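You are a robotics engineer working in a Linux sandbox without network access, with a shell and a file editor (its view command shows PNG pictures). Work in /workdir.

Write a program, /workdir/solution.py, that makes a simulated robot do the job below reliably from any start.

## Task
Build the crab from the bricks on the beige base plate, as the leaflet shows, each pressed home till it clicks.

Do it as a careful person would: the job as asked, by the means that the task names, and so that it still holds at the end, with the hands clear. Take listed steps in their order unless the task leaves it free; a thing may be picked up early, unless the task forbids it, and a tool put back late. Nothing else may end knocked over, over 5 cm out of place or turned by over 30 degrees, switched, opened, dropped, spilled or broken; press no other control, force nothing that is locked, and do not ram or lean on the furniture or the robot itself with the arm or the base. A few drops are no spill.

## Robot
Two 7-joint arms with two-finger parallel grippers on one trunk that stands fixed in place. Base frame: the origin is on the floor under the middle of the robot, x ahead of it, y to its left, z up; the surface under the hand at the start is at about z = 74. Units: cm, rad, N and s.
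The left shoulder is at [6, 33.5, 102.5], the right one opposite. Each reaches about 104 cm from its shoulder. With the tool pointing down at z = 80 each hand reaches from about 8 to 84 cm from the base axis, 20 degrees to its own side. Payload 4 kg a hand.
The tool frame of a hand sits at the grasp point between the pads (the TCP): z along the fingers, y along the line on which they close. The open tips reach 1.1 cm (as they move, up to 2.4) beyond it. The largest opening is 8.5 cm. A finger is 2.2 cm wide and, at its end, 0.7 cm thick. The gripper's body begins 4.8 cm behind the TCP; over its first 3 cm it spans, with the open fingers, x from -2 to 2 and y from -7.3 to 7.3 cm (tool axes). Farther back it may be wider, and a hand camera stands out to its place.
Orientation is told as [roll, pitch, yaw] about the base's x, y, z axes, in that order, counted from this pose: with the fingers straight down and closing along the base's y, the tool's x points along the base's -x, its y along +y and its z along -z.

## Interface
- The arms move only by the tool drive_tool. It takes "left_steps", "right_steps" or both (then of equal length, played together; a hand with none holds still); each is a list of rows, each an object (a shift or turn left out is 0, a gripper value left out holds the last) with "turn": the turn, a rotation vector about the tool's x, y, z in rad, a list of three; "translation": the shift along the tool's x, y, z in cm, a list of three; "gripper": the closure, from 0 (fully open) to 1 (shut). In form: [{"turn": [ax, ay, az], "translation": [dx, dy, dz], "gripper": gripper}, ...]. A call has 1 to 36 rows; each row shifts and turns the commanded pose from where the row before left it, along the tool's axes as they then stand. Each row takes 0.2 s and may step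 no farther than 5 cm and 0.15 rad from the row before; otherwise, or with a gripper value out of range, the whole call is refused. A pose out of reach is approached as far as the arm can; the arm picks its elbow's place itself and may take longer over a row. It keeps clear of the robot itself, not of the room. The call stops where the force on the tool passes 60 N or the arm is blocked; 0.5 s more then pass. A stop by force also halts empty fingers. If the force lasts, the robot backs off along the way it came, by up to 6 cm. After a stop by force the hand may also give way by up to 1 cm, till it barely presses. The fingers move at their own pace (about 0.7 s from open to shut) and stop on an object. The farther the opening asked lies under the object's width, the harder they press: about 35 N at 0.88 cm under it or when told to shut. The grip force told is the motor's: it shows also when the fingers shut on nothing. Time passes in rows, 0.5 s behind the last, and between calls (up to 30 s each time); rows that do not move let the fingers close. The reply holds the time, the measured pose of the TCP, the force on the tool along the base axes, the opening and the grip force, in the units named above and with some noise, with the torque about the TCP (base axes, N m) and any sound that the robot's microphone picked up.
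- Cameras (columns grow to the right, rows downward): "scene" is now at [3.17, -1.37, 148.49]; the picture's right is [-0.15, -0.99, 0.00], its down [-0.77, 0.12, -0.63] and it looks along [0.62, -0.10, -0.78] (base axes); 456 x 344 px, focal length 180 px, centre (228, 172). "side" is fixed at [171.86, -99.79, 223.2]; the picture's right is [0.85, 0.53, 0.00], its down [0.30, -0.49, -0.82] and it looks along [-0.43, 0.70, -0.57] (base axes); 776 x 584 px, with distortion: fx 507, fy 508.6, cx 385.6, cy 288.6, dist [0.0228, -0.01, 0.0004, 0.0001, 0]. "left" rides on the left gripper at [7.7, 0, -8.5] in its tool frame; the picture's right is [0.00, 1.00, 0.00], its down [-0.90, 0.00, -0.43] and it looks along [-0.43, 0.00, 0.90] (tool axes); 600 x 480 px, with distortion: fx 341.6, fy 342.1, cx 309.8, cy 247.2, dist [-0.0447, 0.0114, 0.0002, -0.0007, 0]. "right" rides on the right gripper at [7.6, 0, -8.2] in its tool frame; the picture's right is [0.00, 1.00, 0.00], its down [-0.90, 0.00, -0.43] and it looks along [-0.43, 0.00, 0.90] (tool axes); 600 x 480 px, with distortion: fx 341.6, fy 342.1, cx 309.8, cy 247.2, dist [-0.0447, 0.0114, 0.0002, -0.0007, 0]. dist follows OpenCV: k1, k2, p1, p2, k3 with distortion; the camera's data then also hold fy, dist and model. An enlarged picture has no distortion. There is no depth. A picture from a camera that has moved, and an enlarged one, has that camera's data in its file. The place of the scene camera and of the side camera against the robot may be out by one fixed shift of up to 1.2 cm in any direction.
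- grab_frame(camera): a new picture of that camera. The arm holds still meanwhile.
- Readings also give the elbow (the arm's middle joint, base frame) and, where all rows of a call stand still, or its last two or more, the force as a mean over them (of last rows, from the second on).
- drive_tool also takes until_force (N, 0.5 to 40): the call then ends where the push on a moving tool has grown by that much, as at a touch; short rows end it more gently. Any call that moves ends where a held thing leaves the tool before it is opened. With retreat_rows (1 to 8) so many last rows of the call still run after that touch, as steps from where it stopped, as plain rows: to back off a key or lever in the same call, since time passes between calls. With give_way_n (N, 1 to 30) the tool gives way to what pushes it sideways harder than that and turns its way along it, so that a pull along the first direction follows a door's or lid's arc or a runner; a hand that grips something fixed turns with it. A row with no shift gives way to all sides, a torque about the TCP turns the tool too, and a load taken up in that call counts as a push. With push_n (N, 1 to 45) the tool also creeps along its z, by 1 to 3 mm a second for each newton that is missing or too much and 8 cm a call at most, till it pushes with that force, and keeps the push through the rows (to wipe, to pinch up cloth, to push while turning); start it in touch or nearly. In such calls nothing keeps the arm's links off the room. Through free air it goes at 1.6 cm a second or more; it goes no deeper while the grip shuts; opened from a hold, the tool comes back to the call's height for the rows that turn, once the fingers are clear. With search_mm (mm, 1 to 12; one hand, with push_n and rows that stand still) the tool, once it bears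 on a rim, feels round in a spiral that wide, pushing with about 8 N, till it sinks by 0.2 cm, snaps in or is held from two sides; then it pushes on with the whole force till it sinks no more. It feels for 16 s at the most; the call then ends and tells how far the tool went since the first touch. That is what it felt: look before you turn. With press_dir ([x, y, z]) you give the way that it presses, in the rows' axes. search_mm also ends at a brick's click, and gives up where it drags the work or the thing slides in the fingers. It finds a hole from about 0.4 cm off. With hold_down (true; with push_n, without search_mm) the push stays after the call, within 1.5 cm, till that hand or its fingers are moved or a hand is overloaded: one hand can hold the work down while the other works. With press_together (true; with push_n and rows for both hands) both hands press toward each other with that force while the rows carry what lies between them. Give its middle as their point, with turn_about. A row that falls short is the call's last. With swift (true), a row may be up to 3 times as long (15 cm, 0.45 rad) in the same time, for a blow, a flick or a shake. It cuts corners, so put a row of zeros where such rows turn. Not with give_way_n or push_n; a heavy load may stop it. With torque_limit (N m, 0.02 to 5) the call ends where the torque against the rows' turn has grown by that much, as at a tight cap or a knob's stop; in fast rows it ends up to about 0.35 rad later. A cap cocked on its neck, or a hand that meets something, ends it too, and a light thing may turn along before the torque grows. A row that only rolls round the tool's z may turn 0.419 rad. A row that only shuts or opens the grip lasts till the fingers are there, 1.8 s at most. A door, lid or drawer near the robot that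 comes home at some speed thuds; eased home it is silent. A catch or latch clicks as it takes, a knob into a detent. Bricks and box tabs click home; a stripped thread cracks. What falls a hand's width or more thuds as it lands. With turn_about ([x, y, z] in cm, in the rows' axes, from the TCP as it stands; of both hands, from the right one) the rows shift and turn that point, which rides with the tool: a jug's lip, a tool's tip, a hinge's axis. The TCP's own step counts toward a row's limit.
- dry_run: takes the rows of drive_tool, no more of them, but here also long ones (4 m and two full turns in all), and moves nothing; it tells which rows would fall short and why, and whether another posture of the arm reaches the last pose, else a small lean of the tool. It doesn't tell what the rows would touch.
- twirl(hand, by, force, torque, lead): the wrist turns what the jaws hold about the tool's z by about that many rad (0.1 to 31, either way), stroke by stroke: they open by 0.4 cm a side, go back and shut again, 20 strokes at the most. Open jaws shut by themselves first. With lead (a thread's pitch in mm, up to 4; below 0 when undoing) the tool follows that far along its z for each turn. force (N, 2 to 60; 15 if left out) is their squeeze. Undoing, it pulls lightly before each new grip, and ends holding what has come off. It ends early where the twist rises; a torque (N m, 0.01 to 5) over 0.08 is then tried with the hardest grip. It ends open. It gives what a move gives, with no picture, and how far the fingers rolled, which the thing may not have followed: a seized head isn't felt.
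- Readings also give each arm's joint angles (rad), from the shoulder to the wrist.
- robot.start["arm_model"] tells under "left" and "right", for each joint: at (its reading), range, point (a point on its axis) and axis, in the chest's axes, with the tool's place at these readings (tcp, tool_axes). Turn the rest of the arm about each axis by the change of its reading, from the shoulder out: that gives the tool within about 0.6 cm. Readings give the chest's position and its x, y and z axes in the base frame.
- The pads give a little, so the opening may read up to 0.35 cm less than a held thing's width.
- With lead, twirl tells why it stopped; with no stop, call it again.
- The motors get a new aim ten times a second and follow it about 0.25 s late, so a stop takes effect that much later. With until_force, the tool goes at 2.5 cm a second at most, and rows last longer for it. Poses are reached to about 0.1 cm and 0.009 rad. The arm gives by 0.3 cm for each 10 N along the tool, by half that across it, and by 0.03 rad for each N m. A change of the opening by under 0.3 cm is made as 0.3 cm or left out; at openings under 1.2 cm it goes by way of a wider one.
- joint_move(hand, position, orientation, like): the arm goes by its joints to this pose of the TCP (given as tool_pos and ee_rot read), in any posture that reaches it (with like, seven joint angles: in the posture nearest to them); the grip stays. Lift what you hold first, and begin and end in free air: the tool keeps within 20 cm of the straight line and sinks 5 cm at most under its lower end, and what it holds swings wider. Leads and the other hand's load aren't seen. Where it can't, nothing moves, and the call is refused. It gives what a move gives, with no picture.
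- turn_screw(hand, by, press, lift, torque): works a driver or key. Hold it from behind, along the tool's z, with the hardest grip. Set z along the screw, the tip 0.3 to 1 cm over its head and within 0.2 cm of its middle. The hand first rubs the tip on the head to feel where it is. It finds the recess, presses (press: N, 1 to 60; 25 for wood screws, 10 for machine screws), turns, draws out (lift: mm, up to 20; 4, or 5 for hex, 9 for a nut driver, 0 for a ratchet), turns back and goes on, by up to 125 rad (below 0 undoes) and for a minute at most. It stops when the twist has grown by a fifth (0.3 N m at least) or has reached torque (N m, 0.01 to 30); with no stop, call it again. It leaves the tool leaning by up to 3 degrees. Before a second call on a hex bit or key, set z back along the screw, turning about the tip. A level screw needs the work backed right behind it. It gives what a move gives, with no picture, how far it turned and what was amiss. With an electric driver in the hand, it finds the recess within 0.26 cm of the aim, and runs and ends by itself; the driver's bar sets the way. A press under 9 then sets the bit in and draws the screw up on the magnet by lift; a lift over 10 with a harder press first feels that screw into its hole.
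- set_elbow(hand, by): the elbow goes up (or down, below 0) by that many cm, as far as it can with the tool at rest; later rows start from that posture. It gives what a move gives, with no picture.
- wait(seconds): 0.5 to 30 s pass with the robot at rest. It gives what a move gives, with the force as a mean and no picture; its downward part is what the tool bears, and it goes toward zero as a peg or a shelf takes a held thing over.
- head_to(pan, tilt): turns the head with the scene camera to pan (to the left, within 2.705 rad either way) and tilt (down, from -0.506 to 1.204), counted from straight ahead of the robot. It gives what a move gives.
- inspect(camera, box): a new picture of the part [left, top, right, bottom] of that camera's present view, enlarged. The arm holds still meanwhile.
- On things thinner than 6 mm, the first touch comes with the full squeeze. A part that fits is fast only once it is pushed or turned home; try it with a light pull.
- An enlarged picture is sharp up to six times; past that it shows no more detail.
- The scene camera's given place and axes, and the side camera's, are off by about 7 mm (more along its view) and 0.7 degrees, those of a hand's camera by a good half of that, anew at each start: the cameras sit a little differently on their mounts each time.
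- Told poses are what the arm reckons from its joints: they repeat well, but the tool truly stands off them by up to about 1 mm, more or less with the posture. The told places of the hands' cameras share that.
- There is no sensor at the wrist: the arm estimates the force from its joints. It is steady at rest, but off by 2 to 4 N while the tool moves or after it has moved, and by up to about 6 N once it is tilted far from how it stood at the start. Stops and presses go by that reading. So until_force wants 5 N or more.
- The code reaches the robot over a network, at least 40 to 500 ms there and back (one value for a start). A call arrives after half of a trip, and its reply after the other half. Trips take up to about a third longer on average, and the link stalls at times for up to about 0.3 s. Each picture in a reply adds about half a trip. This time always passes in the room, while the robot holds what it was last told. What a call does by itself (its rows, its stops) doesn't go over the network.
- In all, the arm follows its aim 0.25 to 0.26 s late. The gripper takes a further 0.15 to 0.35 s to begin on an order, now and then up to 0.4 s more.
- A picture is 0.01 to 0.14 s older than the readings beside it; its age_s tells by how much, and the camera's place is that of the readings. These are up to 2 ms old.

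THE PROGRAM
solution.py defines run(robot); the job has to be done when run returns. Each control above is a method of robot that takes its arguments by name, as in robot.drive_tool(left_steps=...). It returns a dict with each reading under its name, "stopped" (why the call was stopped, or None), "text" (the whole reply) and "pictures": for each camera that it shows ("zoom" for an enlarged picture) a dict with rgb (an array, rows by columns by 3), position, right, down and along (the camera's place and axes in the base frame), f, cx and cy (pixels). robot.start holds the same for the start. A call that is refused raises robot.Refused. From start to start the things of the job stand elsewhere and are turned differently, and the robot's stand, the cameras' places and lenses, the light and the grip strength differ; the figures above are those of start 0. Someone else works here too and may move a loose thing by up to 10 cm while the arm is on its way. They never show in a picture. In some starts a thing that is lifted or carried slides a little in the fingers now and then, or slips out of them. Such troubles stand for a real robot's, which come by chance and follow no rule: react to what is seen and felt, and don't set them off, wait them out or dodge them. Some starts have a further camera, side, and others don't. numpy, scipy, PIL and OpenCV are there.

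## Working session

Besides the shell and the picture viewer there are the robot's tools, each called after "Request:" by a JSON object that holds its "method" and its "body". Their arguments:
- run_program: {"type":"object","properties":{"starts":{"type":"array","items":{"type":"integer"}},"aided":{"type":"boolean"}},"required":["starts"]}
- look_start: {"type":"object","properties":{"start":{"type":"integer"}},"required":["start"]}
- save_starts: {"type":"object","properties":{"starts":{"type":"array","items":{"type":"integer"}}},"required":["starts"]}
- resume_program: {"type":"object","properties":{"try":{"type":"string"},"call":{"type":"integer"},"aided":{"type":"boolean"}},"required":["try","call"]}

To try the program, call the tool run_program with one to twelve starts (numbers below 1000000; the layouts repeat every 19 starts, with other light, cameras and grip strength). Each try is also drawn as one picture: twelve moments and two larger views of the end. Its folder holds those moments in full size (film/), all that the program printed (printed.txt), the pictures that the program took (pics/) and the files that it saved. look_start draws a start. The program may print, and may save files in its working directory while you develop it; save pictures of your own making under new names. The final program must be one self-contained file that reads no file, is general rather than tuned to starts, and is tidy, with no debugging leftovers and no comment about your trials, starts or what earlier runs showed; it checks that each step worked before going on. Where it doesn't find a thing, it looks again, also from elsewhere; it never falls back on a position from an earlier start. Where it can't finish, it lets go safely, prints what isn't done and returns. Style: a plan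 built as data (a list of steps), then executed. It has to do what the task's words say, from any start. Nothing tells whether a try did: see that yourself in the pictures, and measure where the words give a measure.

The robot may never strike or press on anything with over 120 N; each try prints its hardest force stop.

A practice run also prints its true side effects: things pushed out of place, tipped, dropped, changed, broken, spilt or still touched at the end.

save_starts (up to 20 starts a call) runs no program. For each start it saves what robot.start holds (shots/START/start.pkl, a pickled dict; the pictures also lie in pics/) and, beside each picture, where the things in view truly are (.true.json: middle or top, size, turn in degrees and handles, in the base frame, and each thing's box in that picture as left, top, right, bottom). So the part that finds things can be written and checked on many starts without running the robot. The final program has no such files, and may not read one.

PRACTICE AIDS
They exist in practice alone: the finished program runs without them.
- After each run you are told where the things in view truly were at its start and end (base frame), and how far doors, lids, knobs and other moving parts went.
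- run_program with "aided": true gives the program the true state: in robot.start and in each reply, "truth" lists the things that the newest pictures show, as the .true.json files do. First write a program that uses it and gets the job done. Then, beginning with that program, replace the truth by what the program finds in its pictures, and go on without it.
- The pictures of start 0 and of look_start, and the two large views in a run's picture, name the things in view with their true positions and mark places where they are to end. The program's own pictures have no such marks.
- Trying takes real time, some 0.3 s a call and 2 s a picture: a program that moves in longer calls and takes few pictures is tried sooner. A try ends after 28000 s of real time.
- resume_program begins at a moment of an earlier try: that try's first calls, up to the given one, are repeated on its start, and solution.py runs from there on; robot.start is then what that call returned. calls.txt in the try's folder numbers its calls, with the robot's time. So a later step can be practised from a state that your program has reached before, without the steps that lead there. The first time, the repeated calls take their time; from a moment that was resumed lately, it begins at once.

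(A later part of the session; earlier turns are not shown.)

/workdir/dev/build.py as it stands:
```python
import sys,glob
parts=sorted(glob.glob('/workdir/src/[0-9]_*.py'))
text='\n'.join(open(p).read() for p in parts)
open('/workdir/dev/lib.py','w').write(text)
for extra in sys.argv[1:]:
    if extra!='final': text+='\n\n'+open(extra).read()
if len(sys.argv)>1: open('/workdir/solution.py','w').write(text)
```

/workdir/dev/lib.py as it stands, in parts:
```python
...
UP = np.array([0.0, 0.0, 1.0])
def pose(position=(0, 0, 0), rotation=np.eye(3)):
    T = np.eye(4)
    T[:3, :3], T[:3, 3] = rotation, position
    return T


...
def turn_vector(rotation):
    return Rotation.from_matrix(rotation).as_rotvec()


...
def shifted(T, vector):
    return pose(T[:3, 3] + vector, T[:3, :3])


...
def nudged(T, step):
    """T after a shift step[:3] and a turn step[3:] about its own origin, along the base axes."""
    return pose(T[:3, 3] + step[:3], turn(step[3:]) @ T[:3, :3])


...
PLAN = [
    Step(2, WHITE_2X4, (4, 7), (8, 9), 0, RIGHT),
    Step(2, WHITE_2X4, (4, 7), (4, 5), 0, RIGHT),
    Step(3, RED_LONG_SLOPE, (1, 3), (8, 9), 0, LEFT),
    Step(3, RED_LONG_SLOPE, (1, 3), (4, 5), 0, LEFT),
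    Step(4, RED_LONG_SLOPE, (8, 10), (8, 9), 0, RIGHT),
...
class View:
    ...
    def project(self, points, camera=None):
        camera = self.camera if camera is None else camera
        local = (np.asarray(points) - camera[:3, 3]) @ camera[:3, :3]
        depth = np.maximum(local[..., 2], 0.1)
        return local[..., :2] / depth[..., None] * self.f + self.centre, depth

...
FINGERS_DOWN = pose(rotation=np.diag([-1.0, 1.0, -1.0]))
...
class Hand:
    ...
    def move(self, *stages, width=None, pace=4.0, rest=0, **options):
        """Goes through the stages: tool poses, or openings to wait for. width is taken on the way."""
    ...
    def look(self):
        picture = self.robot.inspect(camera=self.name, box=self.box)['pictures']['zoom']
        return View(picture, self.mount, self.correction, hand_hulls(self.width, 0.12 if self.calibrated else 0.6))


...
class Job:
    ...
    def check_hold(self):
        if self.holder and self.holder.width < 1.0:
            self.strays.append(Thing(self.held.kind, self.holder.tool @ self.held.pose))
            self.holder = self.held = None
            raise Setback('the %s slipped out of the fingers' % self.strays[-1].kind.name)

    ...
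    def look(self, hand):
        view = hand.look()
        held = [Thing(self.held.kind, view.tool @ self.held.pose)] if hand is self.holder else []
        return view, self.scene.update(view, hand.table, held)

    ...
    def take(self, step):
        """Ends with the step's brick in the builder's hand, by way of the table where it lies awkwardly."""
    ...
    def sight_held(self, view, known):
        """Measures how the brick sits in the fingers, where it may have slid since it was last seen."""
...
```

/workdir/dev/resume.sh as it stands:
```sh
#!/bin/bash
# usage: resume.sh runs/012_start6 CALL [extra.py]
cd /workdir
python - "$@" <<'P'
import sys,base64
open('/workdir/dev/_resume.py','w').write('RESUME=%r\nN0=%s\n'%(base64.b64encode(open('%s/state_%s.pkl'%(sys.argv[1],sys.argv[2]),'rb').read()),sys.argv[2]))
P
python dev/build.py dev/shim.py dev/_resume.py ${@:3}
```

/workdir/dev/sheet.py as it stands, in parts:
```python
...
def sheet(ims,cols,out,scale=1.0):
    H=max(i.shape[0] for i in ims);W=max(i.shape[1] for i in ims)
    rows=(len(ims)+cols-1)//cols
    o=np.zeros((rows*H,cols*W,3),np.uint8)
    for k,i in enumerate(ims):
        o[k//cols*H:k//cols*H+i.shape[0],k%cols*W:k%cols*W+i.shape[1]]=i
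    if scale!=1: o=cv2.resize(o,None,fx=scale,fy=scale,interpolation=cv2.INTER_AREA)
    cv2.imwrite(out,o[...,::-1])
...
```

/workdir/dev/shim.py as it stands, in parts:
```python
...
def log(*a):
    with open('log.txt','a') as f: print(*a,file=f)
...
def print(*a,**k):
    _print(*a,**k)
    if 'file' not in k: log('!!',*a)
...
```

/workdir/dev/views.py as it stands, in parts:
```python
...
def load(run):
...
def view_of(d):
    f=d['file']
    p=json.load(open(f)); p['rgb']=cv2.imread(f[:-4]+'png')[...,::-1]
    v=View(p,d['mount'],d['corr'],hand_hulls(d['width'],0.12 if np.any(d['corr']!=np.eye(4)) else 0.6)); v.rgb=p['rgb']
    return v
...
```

```bash
cd /workdir; dev/S 164 240 | grep -v "fit red\|fit white\|fit orange" | cut -c1-150
```

```text
.164 309 r 11 [67.18 -14.94 81.2] [.007 .007 -1.605] F [-1.4 -1.3 .2] w 3.16 25.7
 fit beige base plate (60.97 -9.66 73.97 y-91.9 t.1) d [-.005 -.231 -.028 -.001 .002 0. ] o.73 e997
 fit beige base plate (60.97 -9.66 73.97 y-91.9 t.1) d [-0. -0. -0. 0. 0. -0.] o.73 e996
< sight (67.16 -14.76 77.57 y88.0 t.2)
.166 311 r 6 [67.18 -15.01 78.5] [-.005 -.002 -1.606] F [-.9 -.9 1.7] w 3.16 25.0
> find_studs step4[4] #166 17s
 fit beige base plate (60.99 -9.66 73.98 y-91.9 t.1) d [.023 0. .017 0. -0. 0. ] o.75 e718
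< sight (67.19 -14.77 77.59 y88.0 t.2)
.168 313 r 4 [67.24 -14.78 77.95] [-.003 .007 -1.606] F [.0 -.5 2.6] w 3.16 25.7 touch
.169 317 r 18 [67.17 -14.92 77.94] [-.007 .008 -1.604] F [-1.5 1.6 4.7] w 3.16 26.3
 fit beige base plate (60.89 -9.71 73.96 y-91.8 t.1) d [-.104 -.052 -.018 -0. -0. .001] o.76 e695
< sight (67.08 -14.81 77.58 y88.1 t.2)
.171 318 r 2 [67.19 -15.02 78.51] [-.009 .008 -1.606] F [.1 .1 -1.9] w 3.16 26.1
 fit beige base plate (60.84 -9.78 74.08 y-91.7 t.4) d [-.05 -.063 .12 .007 -.005 .002] o.45 e82
!! step 4: the base plate is not where it was seen
> put_down step=step4[4] #172 33s
.173 322 r 11 [52.23 -25.76 78.47] [-.002 .009 -.522] F [-.9 -.9 1.1] w 3.16 25.6
.174 324 r 7 [52.48 -25.64 77.0] [.004 .0 -.532] F [-1.5 .3 3.2] w 3.16 26.4 touch
.175 325 r 2 [52.47 -25.66 80.04] [.004 -.002 -.532] F [.9 -.6 -.6] w 4.44 .0
== state 175 built 4
> take step4[4] #175 43s
> pick right red 2x3 sloped(53.13 -25.94 74.00 y-30.4 t.0) grip(52.61 -25.64 76.98 y149.6 t.0)w3.16 False #175 43s
.176 326 r 3 [52.61 -25.58 86.03] [-.005 .0 -.524] F [-.1 -.9 -.8] w 5.44 .0
 saw #177 3 of 16 plate (57.83 -12.53 73.95 y-84.5 t.1)
< look_closely [red 2x3 sloped(53.06 -25.91 74.00 y-30.4 t.1),grip(52.54 -25.61 76.98 y149.6 t.1)w3.16]
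.178 329 r 4 [52.48 -25.61 79.4] [-.007 .0 -.523] F [-1.1 1.0 -.1] w 4.44 .0
.179 330 r 6 [52.52 -25.63 76.87] [.003 -.004 -.533] F [-.8 .3 1.7] w 4.44 .0
.180 332 r 1 [52.53 -25.63 76.91] [.005 -.004 -.533] F [-.7 .3 1.7] w 3.16 25.7
> lower_to_seat step4[4] #180 51s
.181 335 r 9 [64.61 -16.8 80.93] [.002 -.005 -1.468] F [-.1 -.5 -.4] w 3.16 25.6
 fit beige base plate (57.84 -12.52 73.98 y-84.4 t.2) d [.011 -.235 -.017 -.001 .002 -.019] o.72 e959
 fit beige base plate (57.84 -12.52 73.98 y-84.4 t.2) d [-0. -0. -0. 0. 0. 0.] o.72 e960
< sight (64.64 -16.79 77.52 y95.5 t.2)
.183 338 r 6 [64.7 -17.04 78.65] [-.007 -.005 -1.476] F [-1.7 -1.2 -.2] w 3.16 25.3
> find_studs step4[4] #183 60s
 fit beige base plate (57.84 -12.52 73.96 y-84.4 t.1) d [.006 -.004 -.013 -0. -.001 -0. ] o.76 e741
< sight (64.64 -16.80 77.51 y95.5 t.1)
.185 340 r 5 [64.7 -16.85 77.86] [-.007 .004 -1.475] F [-1.7 -1.8 2.2] w 3.16 26.0 touch
.186 344 r 18 [64.57 -16.87 77.87] [-.007 .004 -1.475] F [-2.6 .9 4.7] w 3.16 25.6
 fit beige base plate (57.69 -12.52 73.98 y-84.5 t.2) d [-.158 .002 .018 -0. 0. -.001] o.75 e678
< sight (64.48 -16.81 77.53 y95.5 t.2)
.188 346 r 4 [64.57 -16.86 77.84] [-.007 .004 -1.475] F [-3.2 -.5 14.2] w 3.16 25.3
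.189 347 r 4 [64.56 -16.85 77.54] [-.005 .007 -1.475] F [1.2 .6 19.3] w 3.16 25.9 heard: click
.190 350 r 9 [64.65 -16.96 82.62] [-.007 .007 -1.475] F [-2.0 .5 -1.8] w 6.04 .0
 fit beige base plate (57.60 -12.59 73.98 y-84.5 t.2) d [-.082 -.075 -.016 -.002 .003 .001] o.72 e1158
 fit beige base plate (57.60 -12.59 73.98 y-84.5 t.2) d [-0. -0. -0. -0. 0. -0.] o.72 e1159
< check_seat [-.013 .013 .053 .003 -.006 -.002]
== state 191 built 5
> take step4[5] #191 83s
> pick left red 2x3 sloped(77.82 18.86 74.03 y-94.3 t.0) grip(77.73 19.49 77.00 y-94.3 t3.5)w3.16 #191 83s
.192 353 r 8 [49.87 -36.01 93.93] [.002 .005 -1.805] F [-2.0 1.1 .8] w 6.04 .2
.193 356 l 14 [77.08 19.71 86.03] [-.059 .014 1.499] F [.0 .4 -.9] w 5.44 .0
 saw #194 4 of 15
< look_closely [red 2x3 sloped(77.86 18.90 73.99 y-94.4 t.0),grip(77.77 19.52 76.97 y-94.4 t3.4)w3.16]
.195 359 l 4 [77.58 19.7 79.32] [-.059 .014 1.499] F [-.5 -.4 -2.3] w 4.44 .1
.196 361 l 6 [77.78 19.5 77.11] [-.061 .005 1.49] F [.6 -.1 -.6] w 4.44 .2
.197 362 l 1 [77.77 19.5 77.07] [-.059 .005 1.49] F [-.6 .0 -.4] w 3.2 25.6
> put_down step=step4[5] #197 95s
.198 364 l 9 [65.23 3.61 78.68] [-.002 .007 1.047] F [-1.7 -1.3 -2.9] w 3.2 25.8
.199 367 l 7 [65.35 3.5 77.15] [-.002 .007 1.047] F [-.3 .4 -1.2] w 3.2 25.3 touch
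.200 368 l 2 [65.29 3.53 80.11] [-.002 .007 1.047] F [1.3 -1.2 -2.3] w 4.49 .1
> pick right red 2x3 sloped(65.06 2.98 74.03 y-120.0 t.0) grip(65.36 3.50 77.01 y60.0 t.0)w3.16 False #200 103s
.201 371 l 11 [49.89 35.98 94.01] [.003 .002 1.572] F [-1.7 -1.5 -.3] w 4.49 .1
.202 374 r 12 [65.25 3.6 86.06] [.001 .007 -2.096] F [-1.9 -1.0 .3] w 5.44 .1
 saw #203 2 of 15 plate (57.55 -12.58 73.99 y-84.5 t.2)
< look_closely [red 2x3 sloped(64.91 2.87 74.00 y-119.8 t.0),grip(65.21 3.39 76.98 y60.2 t.0)w3.16]
.204 376 r 4 [65.14 3.48 79.42] [.0 .004 -2.088] F [-1.2 -.9 -1.9] w 4.44 .1
.205 378 r 6 [65.21 3.36 77.01] [.0 .004 -2.088] F [-.8 -.1 1.9] w 4.44 .1
.206 380 r 1 [65.22 3.36 77.05] [.0 .004 -2.088] F [-.9 -.2 2.0] w 3.16 25.3
> lower_to_seat step4[5] #206 115s
.207 383 r 9 [57.97 -17.5 81.28] [.002 .007 -1.477] F [.8 .7 -.8] w 3.16 25.6
 fit beige base plate (57.59 -12.60 73.95 y-84.5 t.1) d [.041 -.024 -.043 -.001 .002 -.021] o.75 e1066
 fit beige base plate (57.59 -12.60 73.95 y-84.5 t.1) d [-0. -0. 0. -0. 0. 0.] o.75 e1065
< sight (58.03 -17.52 77.66 y95.5 t.4)
.209 385 r 6 [58.05 -17.76 78.61] [.002 .007 -1.477] F [.3 -.6 1.1] w 3.16 26.2
> find_studs step4[5] #209 122s
 fit beige base plate (57.58 -12.60 73.97 y-84.5 t.1) d [-.008 .006 .015 -0. 0. -0. ] o.78 e997
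< sight (58.03 -17.52 77.67 y95.5 t.4)
.211 386 r 4 [58.09 -17.53 78.02] [.002 .005 -1.477] F [-1.0 -1.4 1.2] w 3.16 26.2 touch
.212 391 r 18 [58.0 -17.6 78.0] [-.004 .007 -1.474] F [-2.5 .6 5.0] w 3.16 25.8
 fit beige base plate (57.47 -12.59 73.98 y-84.4 t.2) d [-.118 .01 .011 0. 0. .002] o.77 e973
< sight (57.91 -17.52 77.69 y95.6 t.5)
.214 392 r 4 [57.99 -17.6 77.98] [-.002 .007 -1.474] F [-2.7 .9 15.6] w 3.16 25.9
.215 394 r 4 [57.97 -17.6 77.67] [-.002 .007 -1.474] F [-1.6 -.4 21.3] w 3.16 25.8 heard: click
.216 397 r 9 [58.06 -17.68 82.74] [-.002 .007 -1.471] F [-.6 -.5 -2.6] w 6.04 .0
 fit beige base plate (57.53 -12.70 73.97 y-84.4 t.1) d [.063 -.116 -.026 -.001 .002 0. ] o.75 e1260
 fit beige base plate (57.53 -12.70 73.97 y-84.4 t.1) d [-0. -0. -0. -0. 0. -0.] o.75 e1260
< check_seat [.01 -.008 .008 -.003 -.008 0. ]
== state 217 built 6
> take step5[6] #217 144s
> pick right orange 2x4(57.26 6.35 73.98 y60.6 t.0) grip(57.26 6.35 76.96 y60.6 t.0)w3.16 False #217 144s
.218 400 r 8 [57.18 6.42 86.06] [-.002 .002 -2.079] F [-1.7 -.1 .6] w 5.44 .0
 saw #219 2 of 14
< look_closely [orange 2x4(57.24 6.35 74.00 y60.5 t.0),grip(57.24 6.35 76.99 y60.5 t.0)w3.16]
.220 402 r 4 [57.07 6.44 79.47] [-.002 .003 -2.079] F [-.9 -.1 -1.1] w 4.44 .2
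.221 403 r 6 [57.31 6.32 76.96] [-.002 .002 -2.087] F [-1.8 1.3 1.6] w 4.44 .1
.222 405 r 1 [57.32 6.33 77.0] [-.002 .004 -2.087] F [-1.8 1.0 1.5] w 3.16 25.8
> lower_to_seat step5[6] #222 152s
.223 408 r 10 [52.24 -8.34 81.18] [-.002 .0 -3.037] F [-.9 1.2 -.6] w 3.16 25.8
 fit beige base plate (57.53 -12.70 74.00 y-84.3 t.2) d [.003 .002 .001 0. .003 .001] o.68 e1036
 fit beige base plate (57.53 -12.70 74.00 y-84.3 t.2) d [-0. -0. 0. 0. 0. -0.] o.68 e1034
< sight (52.39 -8.34 77.68 y5.7 t.3)
.225 410 r 6 [52.1 -8.15 78.75] [-.001 .0 -3.044] F [-1.0 .2 .3] w 3.16 25.6
> find_studs step5[6] #225 160s
 fit beige base plate (57.55 -12.69 73.99 y-84.4 t.2) d [.018 .008 -.01 0. -0. -.001] o.71 e879
< sight (52.40 -8.33 77.67 y5.6 t.3)
.227 412 r 6 [52.44 -8.36 78.07] [-.001 .002 -3.044] F [-1.6 .9 1.3] w 3.16 25.8 touch
.228 416 r 18 [52.41 -8.45 77.94] [-.003 .002 -3.044] F [-3.4 1.6 7.1] w 3.16 25.9
 fit beige base plate (57.58 -12.69 73.99 y-84.4 t.2) d [.032 .006 -0. -0. -0. -0. ] o.70 e824
< sight (52.43 -8.33 77.67 y5.6 t.3)
.230 418 r 4 [52.41 -8.44 77.92] [.0 .0 -3.044] F [-3.4 1.4 15.9] w 3.16 25.7
.231 419 r 4 [52.4 -8.45 77.6] [-.001 .002 -3.044] F [.2 .0 20.9] w 3.16 25.9 heard: click
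.232 422 r 8 [52.43 -8.5 82.62] [-.004 .005 -3.044] F [-1.1 .8 -.3] w 6.04 .0
 fit beige base plate (57.54 -12.76 73.98 y-84.3 t.2) d [-.046 -.075 -.018 .001 .003 .001] o.69 e1299
 fit beige base plate (57.54 -12.76 73.98 y-84.3 t.2) d [0. -0. -0. 0. 0. -0.] o.69 e1298
< check_seat [.007 -0. .026 -.001 .002 -0. ]
== state 233 built 7
> take step5[7] #233 184s
> pick right orange 2x4(84.46 10.16 74.00 y123.1 t.1) grip(83.66 9.71 76.32 y33.8 t32.2)w6.36 #233 184s
.234 425 r 9 [79.43 7.37 84.03] [.046 .564 -2.552] F [-2.0 -1.4 -.2] w 8.52 .2
 saw #235 2 of 13
< look_closely [orange 2x4(84.50 10.04 74.00 y123.0 t.0),grip(83.69 9.59 76.33 y33.7 t32.1)w6.36]
.236 427 r 4 [82.55 8.93 78.43] [.047 .564 -2.552] F [.3 .5 1.1] w 7.72 .1
.237 429 r 6 [83.69 9.63 76.25] [.04 .557 -2.555] F [-1.5 -.8 -.6] w 7.72 .0
.238 431 r 1 [83.73 9.64 76.37] [.04 .557 -2.555] F [-2.4 -1.3 .4] w 6.39 25.2
> put_down step=step5[7] #238 193s
.239 434 r 11 [55.51 3.31 77.81] [.002 .558 -2.096] F [-1.7 -1.6 .4] w 6.39 25.6
.240 436 r 7 [55.71 3.25 76.45] [.003 .558 -2.096] F [-2.3 -.7 1.9] w 6.39 25.9 touch
```

View /workdir/runs/018_start6/film.png

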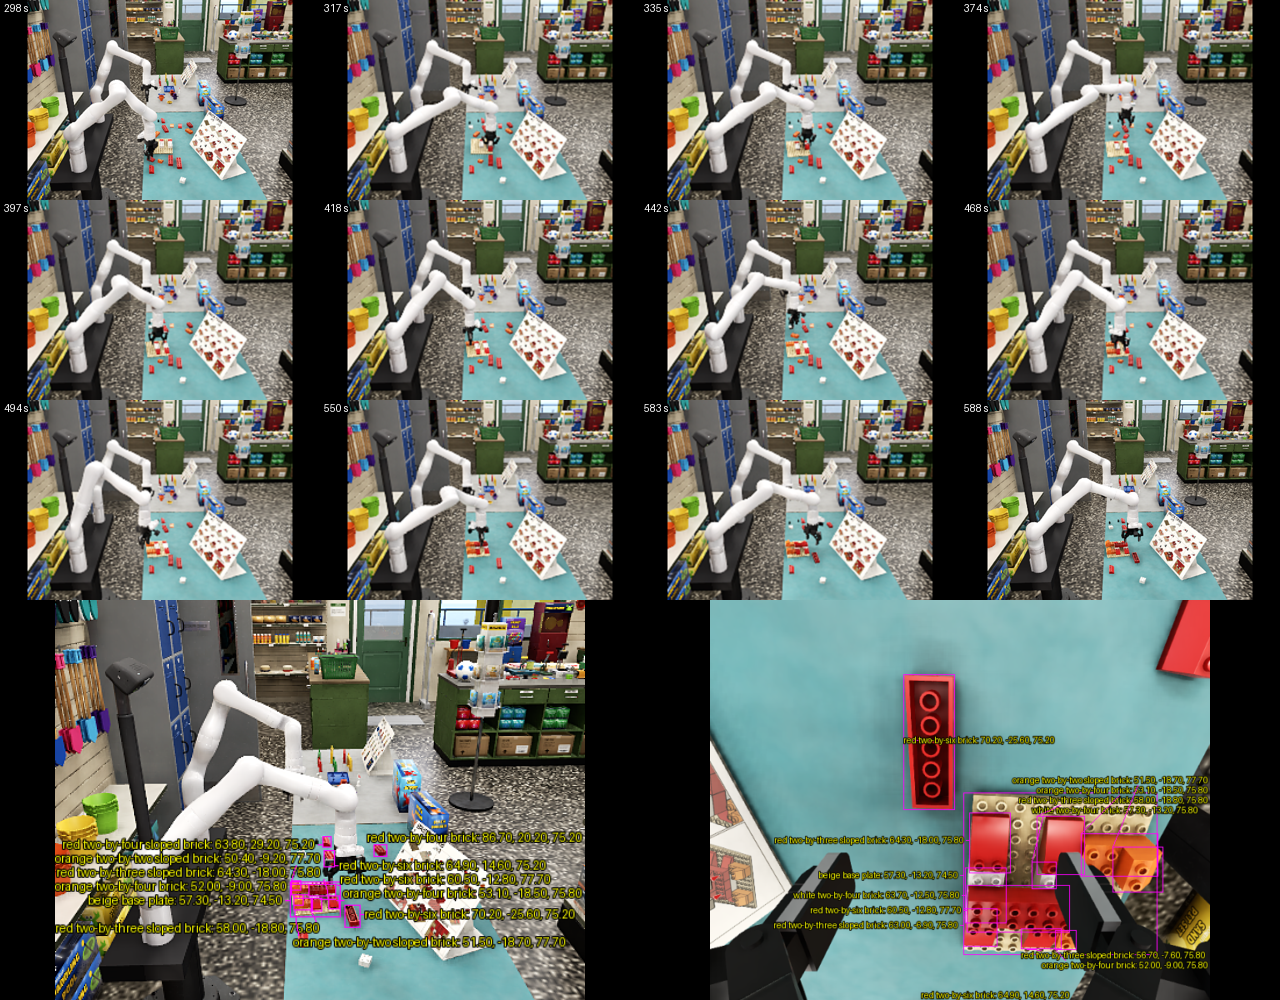

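```bash
cd /workdir; dev/S 240 400 | grep -v "fit beige\|^< sight\|^< look_cl" | grep -v "^ fit.*o\.[5-9]" | cut -c1-140
```

```text
.240 436 r 7 [55.71 3.25 76.45] [.003 .558 -2.096] F [-2.3 -.7 1.9] w 6.39 25.9 touch
.241 437 r 2 [54.81 1.82 78.98] [.005 .558 -2.096] F [-.8 1.3 -.1] w 7.68 .0
> pick right orange 2x4(56.15 3.99 74.00 y149.8 t.0) grip(56.15 3.99 76.98 y-30.2 t.0)w3.16 False #241 202s
.242 442 r 18 [55.99 4.01 85.94] [.0 .004 2.616] F [-.8 -.7 .2] w 5.47 .0
 saw #243 2 of 13 plate (57.51 -12.75 73.97 y-84.3 t.3)
.244 444 r 4 [55.97 4.13 79.41] [.0 -.002 2.616] F [-.5 -.6 -1.1] w 4.49 .1
.245 445 r 6 [56.07 4.12 77.0] [.0 -.002 2.616] F [-2.0 1.2 1.6] w 4.49 .0
.246 447 r 1 [56.06 4.12 77.0] [.0 -.002 2.616] F [-1.9 1.1 1.6] w 3.16 25.8
> lower_to_seat step5[7] #246 212s
.247 450 r 9 [53.09 -17.98 81.1] [.002 -.004 -3.047] F [-.1 -1.6 .1] w 3.16 26.4
.249 452 r 6 [53.05 -18.3 78.72] [-.007 -.002 -3.04] F [-1.3 .3 -.1] w 3.16 26.0
> find_studs step5[7] #249 219s
.251 454 r 6 [53.23 -17.94 78.06] [.002 -.004 -3.04] F [-.9 -.1 1.5] w 3.16 26.0 touch
.252 458 r 18 [53.2 -18.22 77.96] [.002 -.002 -3.038] F [-2.8 .7 4.1] w 3.16 25.7
.254 460 r 4 [53.21 -18.21 77.95] [.007 -.005 -3.039] F [-1.7 1.1 15.1] w 3.16 25.6
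.255 461 r 4 [53.23 -18.25 77.61] [.002 -.005 -3.038] F [-.3 -1.0 21.5] w 3.16 26.5 heard: click
.256 464 r 8 [53.2 -18.18 82.62] [.002 -.005 -3.038] F [-.9 -.8 -.5] w 6.04 .1
< check_seat [-.008 .015 -.003 .006 .002 0. ]
== state 257 built 8
> take step6[8] #257 241s
> pick right orange 2x2 sloped(59.53 -27.92 74.00 y63.4 t.1) grip(59.39 -28.19 76.98 y-116.6 t.1)w3.16 False #257 241s
.258 468 r 17 [59.36 -28.15 86.06] [-.004 -.003 1.107] F [-1.0 .1 -.5] w 5.44 .1
 saw #259 2 of 12 plate (57.53 -12.89 74.05 y-84.2 t.1)
.260 471 r 4 [59.46 -28.21 79.44] [-.003 -.004 1.108] F [-.9 -.4 .1] w 4.44 .1
.261 473 r 6 [59.52 -28.15 77.08] [-.002 -.003 1.106] F [-.2 -.2 1.2] w 4.44 .1
.262 474 r 1 [59.52 -28.14 77.09] [-.003 -.003 1.106] F [-.2 -.2 1.3] w 3.16 25.4
> lower_to_seat step6[8] #262 252s
.263 479 r 19 [50.9 -8.69 81.2] [-.002 -.002 -3.042] F [-.5 .6 .3] w 3.16 26.0
.265 480 r 2 [50.75 -8.75 80.62] [-.002 -.002 -3.042] F [-1.2 .0 1.5] w 3.16 26.4
> find_studs step6[8] #265 261s
.267 482 r 5 [50.87 -8.75 80.05] [-.002 .009 -3.034] F [-.7 -.6 1.5] w 3.16 26.1 touch
.268 486 r 18 [50.76 -8.87 79.93] [.006 -.003 -3.04] F [-3.2 .9 2.7] w 3.16 25.8
.270 488 r 4 [50.76 -8.9 79.63] [.0 -.005 -3.04] F [-1.5 .6 10.2] w 3.16 25.8 heard: click
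.271 491 r 8 [50.88 -8.94 84.65] [.005 -.003 -3.041] F [-2.3 -1.3 -.2] w 6.04 .0
< check_seat [.055 -.004 0. .003 -.021 -.002]
== state 272 built 9
> take step6[9] #272 279s
> pick left orange 2x2 sloped(71.00 19.89 74.02 y-98.2 t.0) grip(71.04 20.19 77.00 y-98.2 t.0)w3.16 #272 279s
.273 494 r 9 [49.91 -35.97 94.08] [.005 -.005 2.688] F [-.8 .6 -1.1] w 6.04 .0
.274 496 l 8 [70.91 20.13 85.92] [.007 .002 1.431] F [-.5 -1.4 -1.1] w 5.47 .1
 saw #275 3 of 11
.276 498 l 4 [70.87 20.15 79.3] [.005 .002 1.431] F [-.8 -1.6 -.9] w 4.49 .1
.277 500 l 6 [71.04 20.16 77.05] [.007 .002 1.431] F [.8 -.5 -1.4] w 4.49 .0
.278 501 l 1 [71.03 20.16 77.03] [.007 .002 1.431] F [1.0 -.7 -1.6] w 3.16 25.5
> put_down step=step6[9] #278 288s
.279 504 l 9 [56.97 2.13 78.54] [.002 .01 1.049] F [-1.1 -.9 -.5] w 3.16 25.8
.280 506 l 7 [57.17 2.28 77.05] [-.002 -.002 1.049] F [-.8 .9 .1] w 3.16 26.0 touch
.281 508 l 2 [57.13 2.23 80.01] [-.002 -.002 1.051] F [-.1 -.4 -3.1] w 4.44 .1
> pick right orange 2x2 sloped(57.05 2.05 74.03 y-119.9 t.0) grip(57.19 2.31 77.01 y60.1 t.0)w3.16 False #281 295s
.282 510 l 11 [50.08 36.0 94.1] [-.003 .002 1.648] F [-.5 .0 -1.3] w 4.44 .0
.283 513 r 12 [57.07 2.4 85.81] [.0 -.009 -2.093] F [-2.4 -.3 .1] w 5.44 .1
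 saw #284 2 of 11 plate (57.41 -12.95 74.00 y-84.0 t.2)
.285 515 r 4 [56.94 2.25 79.29] [.0 -.007 -2.094] F [-.7 -1.5 -.9] w 4.44 .1
.286 517 r 6 [57.0 2.23 76.98] [-.004 .0 -2.086] F [-.3 1.4 .9] w 4.44 .0
.287 519 r 1 [57.0 2.22 76.98] [-.004 .0 -2.086] F [-.3 1.4 1.0] w 3.16 26.3
> lower_to_seat step6[9] #287 305s
.288 521 r 11 [51.64 -18.35 81.14] [.0 -.009 -3.038] F [-1.0 .0 -.4] w 3.16 26.1
.290 523 r 2 [51.95 -18.32 80.5] [.002 .0 -3.039] F [-2.0 -1.1 .1] w 3.16 26.2
> find_studs step6[9] #290 311s
.292 525 r 5 [51.99 -18.47 79.86] [.002 -.001 -3.039] F [-.8 .2 2.7] w 3.16 25.5 touch
.293 529 r 18 [51.9 -18.47 79.81] [.0 -.001 -3.037] F [-3.0 1.8 5.2] w 3.16 26.4
.295 530 r 4 [51.91 -18.47 79.52] [.002 -.001 -3.037] F [-.6 .9 11.9] w 3.16 26.3 heard: click
.296 533 r 8 [51.98 -18.5 84.59] [.002 -.001 -3.037] F [-1.0 .5 -1.6] w 6.04 .0
< check_seat [.026 -.006 .031 -.003 -.015 -.002]
== state 297 built 10
> take step7[10] #297 330s
> pick right red 2x6(66.49 -27.82 73.98 y86.3 t.2) grip(66.48 -27.82 76.96 y86.3 t.2)w3.16 False #297 330s
.298 537 r 12 [66.46 -27.74 86.04] [.009 .0 -1.628] F [-2.7 -.3 -.8] w 5.44 .1
 saw #299 1 of 10
.300 539 r 4 [66.5 -27.71 79.36] [.002 .0 -1.637] F [-1.2 -1.2 -.2] w 4.44 .1
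.301 541 r 6 [66.54 -27.88 77.01] [.002 .0 -1.637] F [-.9 -.3 1.1] w 4.44 .1
.302 543 r 1 [66.54 -27.88 77.04] [.002 .0 -1.637] F [-.9 -.3 1.0] w 3.16 26.1
> lower_to_seat step7[10] #302 339s
.303 546 r 16 [60.5 -12.55 81.37] [-.002 -.004 .115] F [.7 -1.7 -1.1] w 3.16 25.6
.305 548 r 2 [60.45 -12.63 80.59] [.0 .005 .115] F [-.6 -.1 1.1] w 3.16 25.7
> find_studs step7[10] #305 346s
.307 550 r 5 [60.47 -12.67 79.93] [.0 .002 .115] F [-1.3 -1.0 2.2] w 3.16 25.9 touch
.308 554 r 18 [60.41 -12.8 79.91] [.003 .005 .117] F [-2.8 -.6 5.1] w 3.16 26.1
.310 556 r 4 [60.42 -12.79 79.88] [.002 .009 .117] F [.2 .7 12.8] w 3.16 26.1
.311 557 r 4 [60.42 -12.78 79.55] [.002 .005 .117] F [1.6 .8 18.4] w 3.16 26.2 heard: click
.312 560 r 9 [60.49 -12.87 84.6] [.004 .009 .117] F [-2.1 -2.1 -.9] w 6.04 .0
< check_seat [.027 .005 -.055 .002 -.002 -0. ]
== state 313 built 11
> take step8[11] #313 373s
> pick right red 2x6(71.93 -30.95 73.95 y88.5 t.2) grip(71.94 -30.95 78.32 y88.5 t.2)w2.53 True #313 373s
.314 565 r 14 [72.02 -30.91 87.2] [-.006 .004 -1.594] F [-1.1 -1.2 -.9] w 4.85 .1
 saw #315 3 of 9
> felt_height right grip(71.91 -30.99 78.34 y88.5 t.0)w2.53 #315 378s
.316 567 r 4 [71.97 -30.93 79.24] [-.009 .002 -1.592] F [-1.0 -.9 .8] w .0 19.1
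.317 569 r 4 [71.9 -31.04 78.67] [.004 .002 -1.6] F [-.6 -.2 .7] w .0 19.4 touch
.318 570 r 1 [71.84 -30.89 79.6] [.005 .002 -1.592] F [-.5 .4 -1.4] w .0 19.6
< felt_height grip(71.91 -30.99 78.35 y88.5 t.0)w2.53
.319 571 r 3 [71.84 -30.91 80.78] [-.003 .002 -1.592] F [-1.2 .1 -.6] w 3.88 .2
.320 573 r 6 [71.96 -31.05 78.24] [-.005 .002 -1.592] F [-.1 1.0 .7] w 3.88 .1
.321 575 r 1 [71.91 -31.04 78.31] [-.003 .002 -1.592] F [-.7 .4 1.7] w 2.52 26.0
> lower_to_seat step8[11] #321 387s
.322 577 r 16 [67.8 -23.57 84.32] [-.005 -.004 -.996] F [-1.4 -1.6 -.8] w .0 21.0 the held thing left the tool
!! step 8: the red 2x6 slipped out of the fingers
== state 322 built 11
> recover #322 390s
.323 578 r 6 [67.77 -23.53 88.02] [-.002 -.003 -.346] F [-1.3 -1.3 -.9] w 8.52 .1
 saw #324 0 of 8
.325 583 r 17 [67.8 -23.54 88.06] [-.003 .002 -2.438] F [-1.2 .3 -.5] w 8.52 .1
 saw #326 4 of 10 plate (57.22 -13.08 73.97 y-83.3 t.3)
.327 588 r 17 [67.74 -23.54 88.04] [.0 -.004 1.742] F [-1.2 -.2 -.4] w 8.52 .0
 saw #328 3 of 10 plate (57.29 -13.09 74.05 y-83.3 t.2)
 stray None None
!! not finished: stray
end #328 412s real cpu 30
```

```bash
cd /workdir; cat > dev/_hook.py <<'E'
def HOOK(job):
    self=job; step=PLAN[11]; hand=job.builder
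    job.take(step)
    hand.move(shifted(hand.aim,1.0*UP),rest=2)
    VERB[0]=True
    for k in range(6):
        self.check_hold()
        self.sight_held(hand.look(),True); log('held',self.held.pose[:3,3].round(3),turn_vector((FINGERS_DOWN@self.held.pose)[:3,:3]).round(3))
        A=hand.aim
        if k<2: hand.move(rest=25)
        else: hand.move(nudged(A,np.array([-4,0,0,0,0,-0.7])),A,shifted(A,(0,0,1)),A,rest=2)
E
dev/resume.sh runs/018_start6 313 dev/_hook.py; cat runs/018_start6/calls.txt | sed -n '1,3p;$p'
```

```text
1 0.1 s grab_frame
2 0.2 s grab_frame
3 2.0 s drive_tool
328 588.4 s inspect
```

Request:
{"method": "resume_program", "body": {"try": "018_start6", "call": 313}}

```text
start 6: the program ran to its end; ended at 576 s after 9 calls; force stops 0; side effects: none; picture: runs/019_start6/film.png
truly, at the start (base frame, cm): beige base plate middle [65.8, -11.0, 74.5], turned -88.0 degrees; white two-by-four brick middle [71.2, 27.8, 75.2], turned 85.0 degrees; white two-by-four brick middle [71.7, 11.1, 75.2], turned -91.0 degrees; red two-by-three sloped brick middle [58.9, -38.6, 75.2], turned -101.0 degrees; red two-by-three sloped brick middle [78.0, 18.7, 75.2], turned -94.0 degrees; red two-by-three sloped brick middle [78.4, -26.3, 75.2], turned 104.0 degrees; red two-by-three sloped brick middle [65.2, -38.9, 75.2], turned -76.0 degrees; orange two-by-four brick middle [84.6, 10.0, 75.2], turned -57.0 degrees; orange two-by-four brick middle [57.3, 6.2, 75.2], turned 61.0 degrees; orange two-by-two sloped brick middle [59.6, -28.0, 75.2], turned 64.0 degrees; orange two-by-two sloped brick middle [71.1, 19.7, 75.2], turned -98.0 degrees; red two-by-six brick middle [72.0, -31.1, 75.2], turned -91.0 degrees; red two-by-six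 brick middle [66.5, -28.0, 75.2], turned -94.0 degrees; red two-by-six brick middle [64.9, 14.6, 75.2], turned -75.0 degrees; red two-by-four brick middle [86.7, 20.2, 75.2], turned 107.0 degrees; red two-by-four sloped brick middle [63.8, 29.2, 75.2], turned 4.0 degrees
truly, at the end (base frame, cm): beige base plate middle [57.5, -13.2, 74.5], turned -85.0 degrees; white two-by-four brick middle [63.9, -12.6, 75.8], turned -85.0 degrees; white two-by-four brick middle [57.5, -13.2, 75.8], turned 95.0 degrees; red two-by-three sloped brick middle [63.4, -7.0, 75.8], turned 95.0 degrees; red two-by-three sloped brick middle [73.6, 16.0, 75.2], turned -101.0 degrees; red two-by-three sloped brick middle [64.4, -18.2, 75.8], turned -85.0 degrees; red two-by-three sloped brick middle [57.0, -7.6, 75.8], turned 95.0 degrees; orange two-by-four brick middle [53.1, -18.2, 76.2], turned 7.0 degrees; orange two-by-four brick middle [52.3, -8.9, 76.1], turned 5.0 degrees; orange two-by-two sloped brick middle [50.4, -8.8, 78.4], turned -174.0 degrees; orange two-by-two sloped brick middle [71.1, 19.7, 75.2], turned -99.0 degrees; red two-by-six brick middle [74.1, -31.2, 75.2], turned -89.0 degrees; red two-by-six brick middle [60.7, -12.9, 78.1], turned 6.0 degrees; red two-by-six brick middle [64.9, 14.6, 75.2], turned -75.0 degrees; red two-by-four brick middle [86.7, 20.2, 75.2], turned 107.0 degrees; red two-by-four sloped brick middle [63.8, 29.2, 75.2], turned 4.0 degrees
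```

```bash
cd /workdir; cat dev/draw.py dev/sheet.py; python - <<'E'
import sys; sys.path.insert(0,'dev')
from views import *
D=load('runs/018_start6')
ims=[]
for n in (324,326,328):
    v=view_of(D[n]); ims.append(np.ascontiguousarray(v.rgb[...,::-1]))
v=view_of(D[328]); uv,_=v.project([70.2,-25.6,76.3]); print(uv)
x,y=uv.astype(int); c=ims[2][max(y-120,0):y+120,max(x-150,0):x+150]
ims.append(cv2.resize(c,(600,480),interpolation=cv2.INTER_CUBIC))
cv2.imwrite('dev/a.png',np.vstack([np.hstack(ims[:2]),np.hstack(ims[2:])]))
E
```

```text
from lib import *
def overlay(view,things,scale=2,labels=False):
    im=np.clip(view.smooth,0,255).astype(np.uint8)
    if labels:
        pal=np.array([[128,128,128],[0,160,160],[220,0,0],[255,140,0],[200,190,90],[255,255,255],[0,0,0],[120,0,160]],np.uint8)
        im=pal[view.labels]
    im=cv2.resize(im,None,fx=scale,fy=scale,interpolation=cv2.INTER_CUBIC)
    for c in cv2.findContours(view.covered.astype(np.uint8),cv2.RETR_LIST,cv2.CHAIN_APPROX_SIMPLE)[0]:
        cv2.polylines(im,[(c*scale).astype(np.int32)],True,(255,0,255),1)
    for t in things:
        e=Edges(view,alone(t.kind),t.pose,[o for o in things if o is not t],0.1)
        if e.count>=20:
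            for u,v in (e.uv+0.5)*scale-0.5:
                im[int(v):int(v)+scale,int(u):int(u)+scale]=(0,255,0) if t.kind.colour not in (WHITE,BEIGE) else (0,0,255)
    return im
import sys,pickle,numpy as np,cv2
def sheet(ims,cols,out,scale=1.0):
    H=max(i.shape[0] for i in ims);W=max(i.shape[1] for i in ims)
    rows=(len(ims)+cols-1)//cols
    o=np.zeros((rows*H,cols*W,3),np.uint8)
    for k,i in enumerate(ims):
        o[k//cols*H:k//cols*H+i.shape[0],k%cols*W:k%cols*W+i.shape[1]]=i
    if scale!=1: o=cv2.resize(o,None,fx=scale,fy=scale,interpolation=cv2.INTER_AREA)
    cv2.imwrite(out,o[...,::-1])
if __name__=='__main__':
    P=pickle.load(open(sys.argv[1],'rb'))
    idx=[int(a) for a in sys.argv[3:]] or range(len(P))
    sheet([P[i]['pic']['rgb'] for i in idx],int(sys.argv[2]),'/workdir/dev/a.png')
[265.07984363 177.62224261]Traceback (most recent call last):
  File "<stdin>", line 10, in <module>
    return _nx.concatenate(arrs, 1, dtype=dtype, casting=casting)
           ~~~~~~~~~~~~~~~^^^^^^^^^^^^^^^^^^^^^^^^^^^^^^^^^^^^^^^
ValueError: all the input array dimensions except for the concatenation axis must match exactly, but along dimension 0, the array at index 0 has size 479 and the array at index 1 has size 480
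```

View /workdir/dev/a.png

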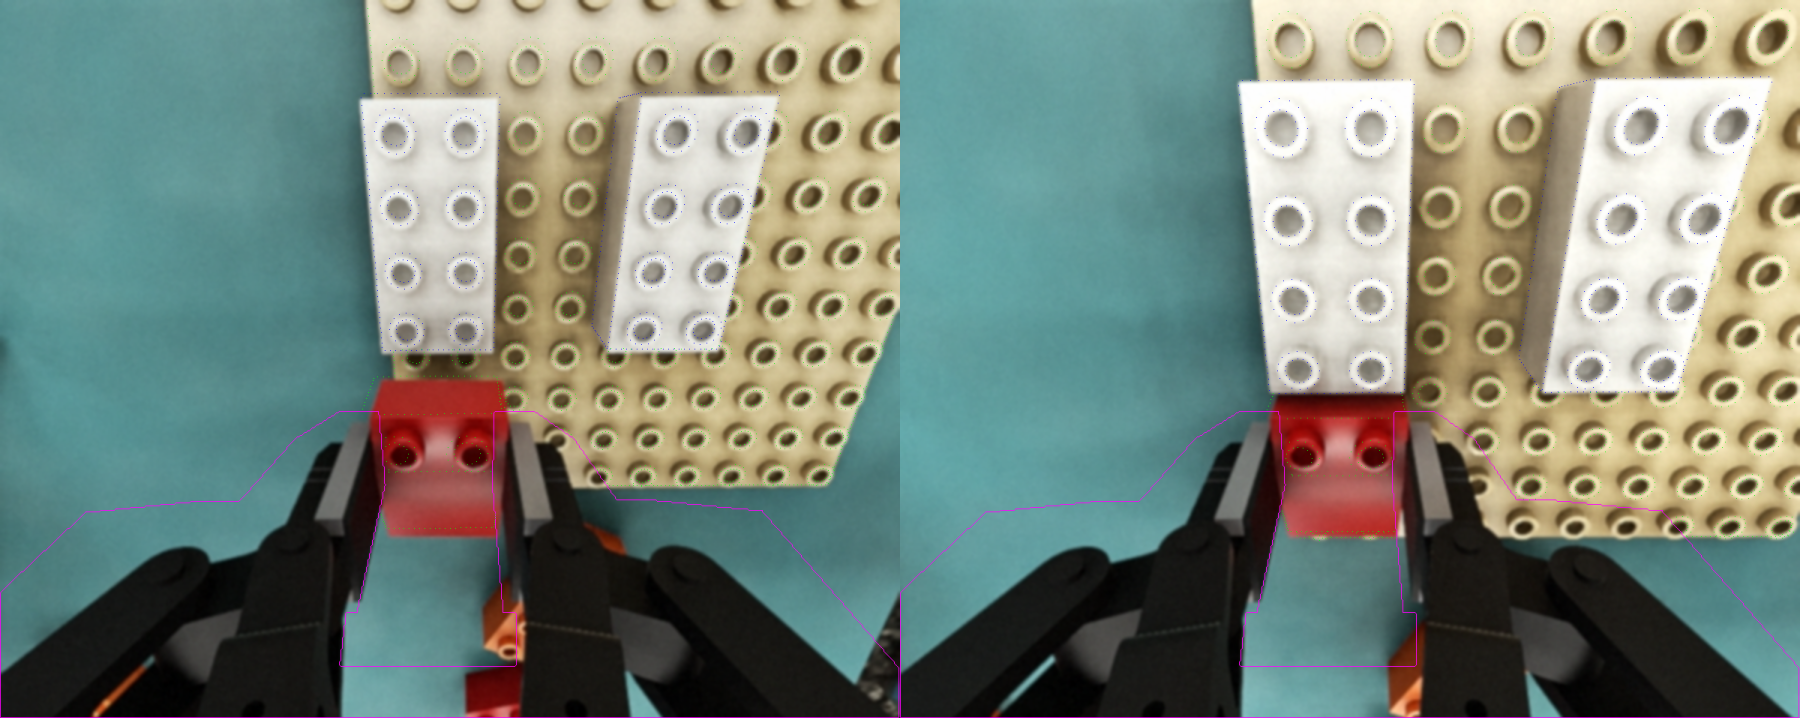

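```bash
cd /workdir; python - <<'E'
import sys; sys.path.insert(0,'dev')
from views import *
D=load('runs/018_start6')
ims=[]
for n in (324,326,328):
    v=view_of(D[n]); ims.append(np.ascontiguousarray(v.rgb))
v=view_of(D[328]); uv,_=v.project([70.2,-25.6,76.3]); print(uv)
x,y=uv.astype(int); c=ims[2][max(y-100,0):y+100,max(x-125,0):x+125]
ims.append(cv2.resize(c,(600,480),interpolation=cv2.INTER_CUBIC))
sheet(ims,2,'dev/a.png')
E
```

```text
[265.07984363 177.62224261]
```

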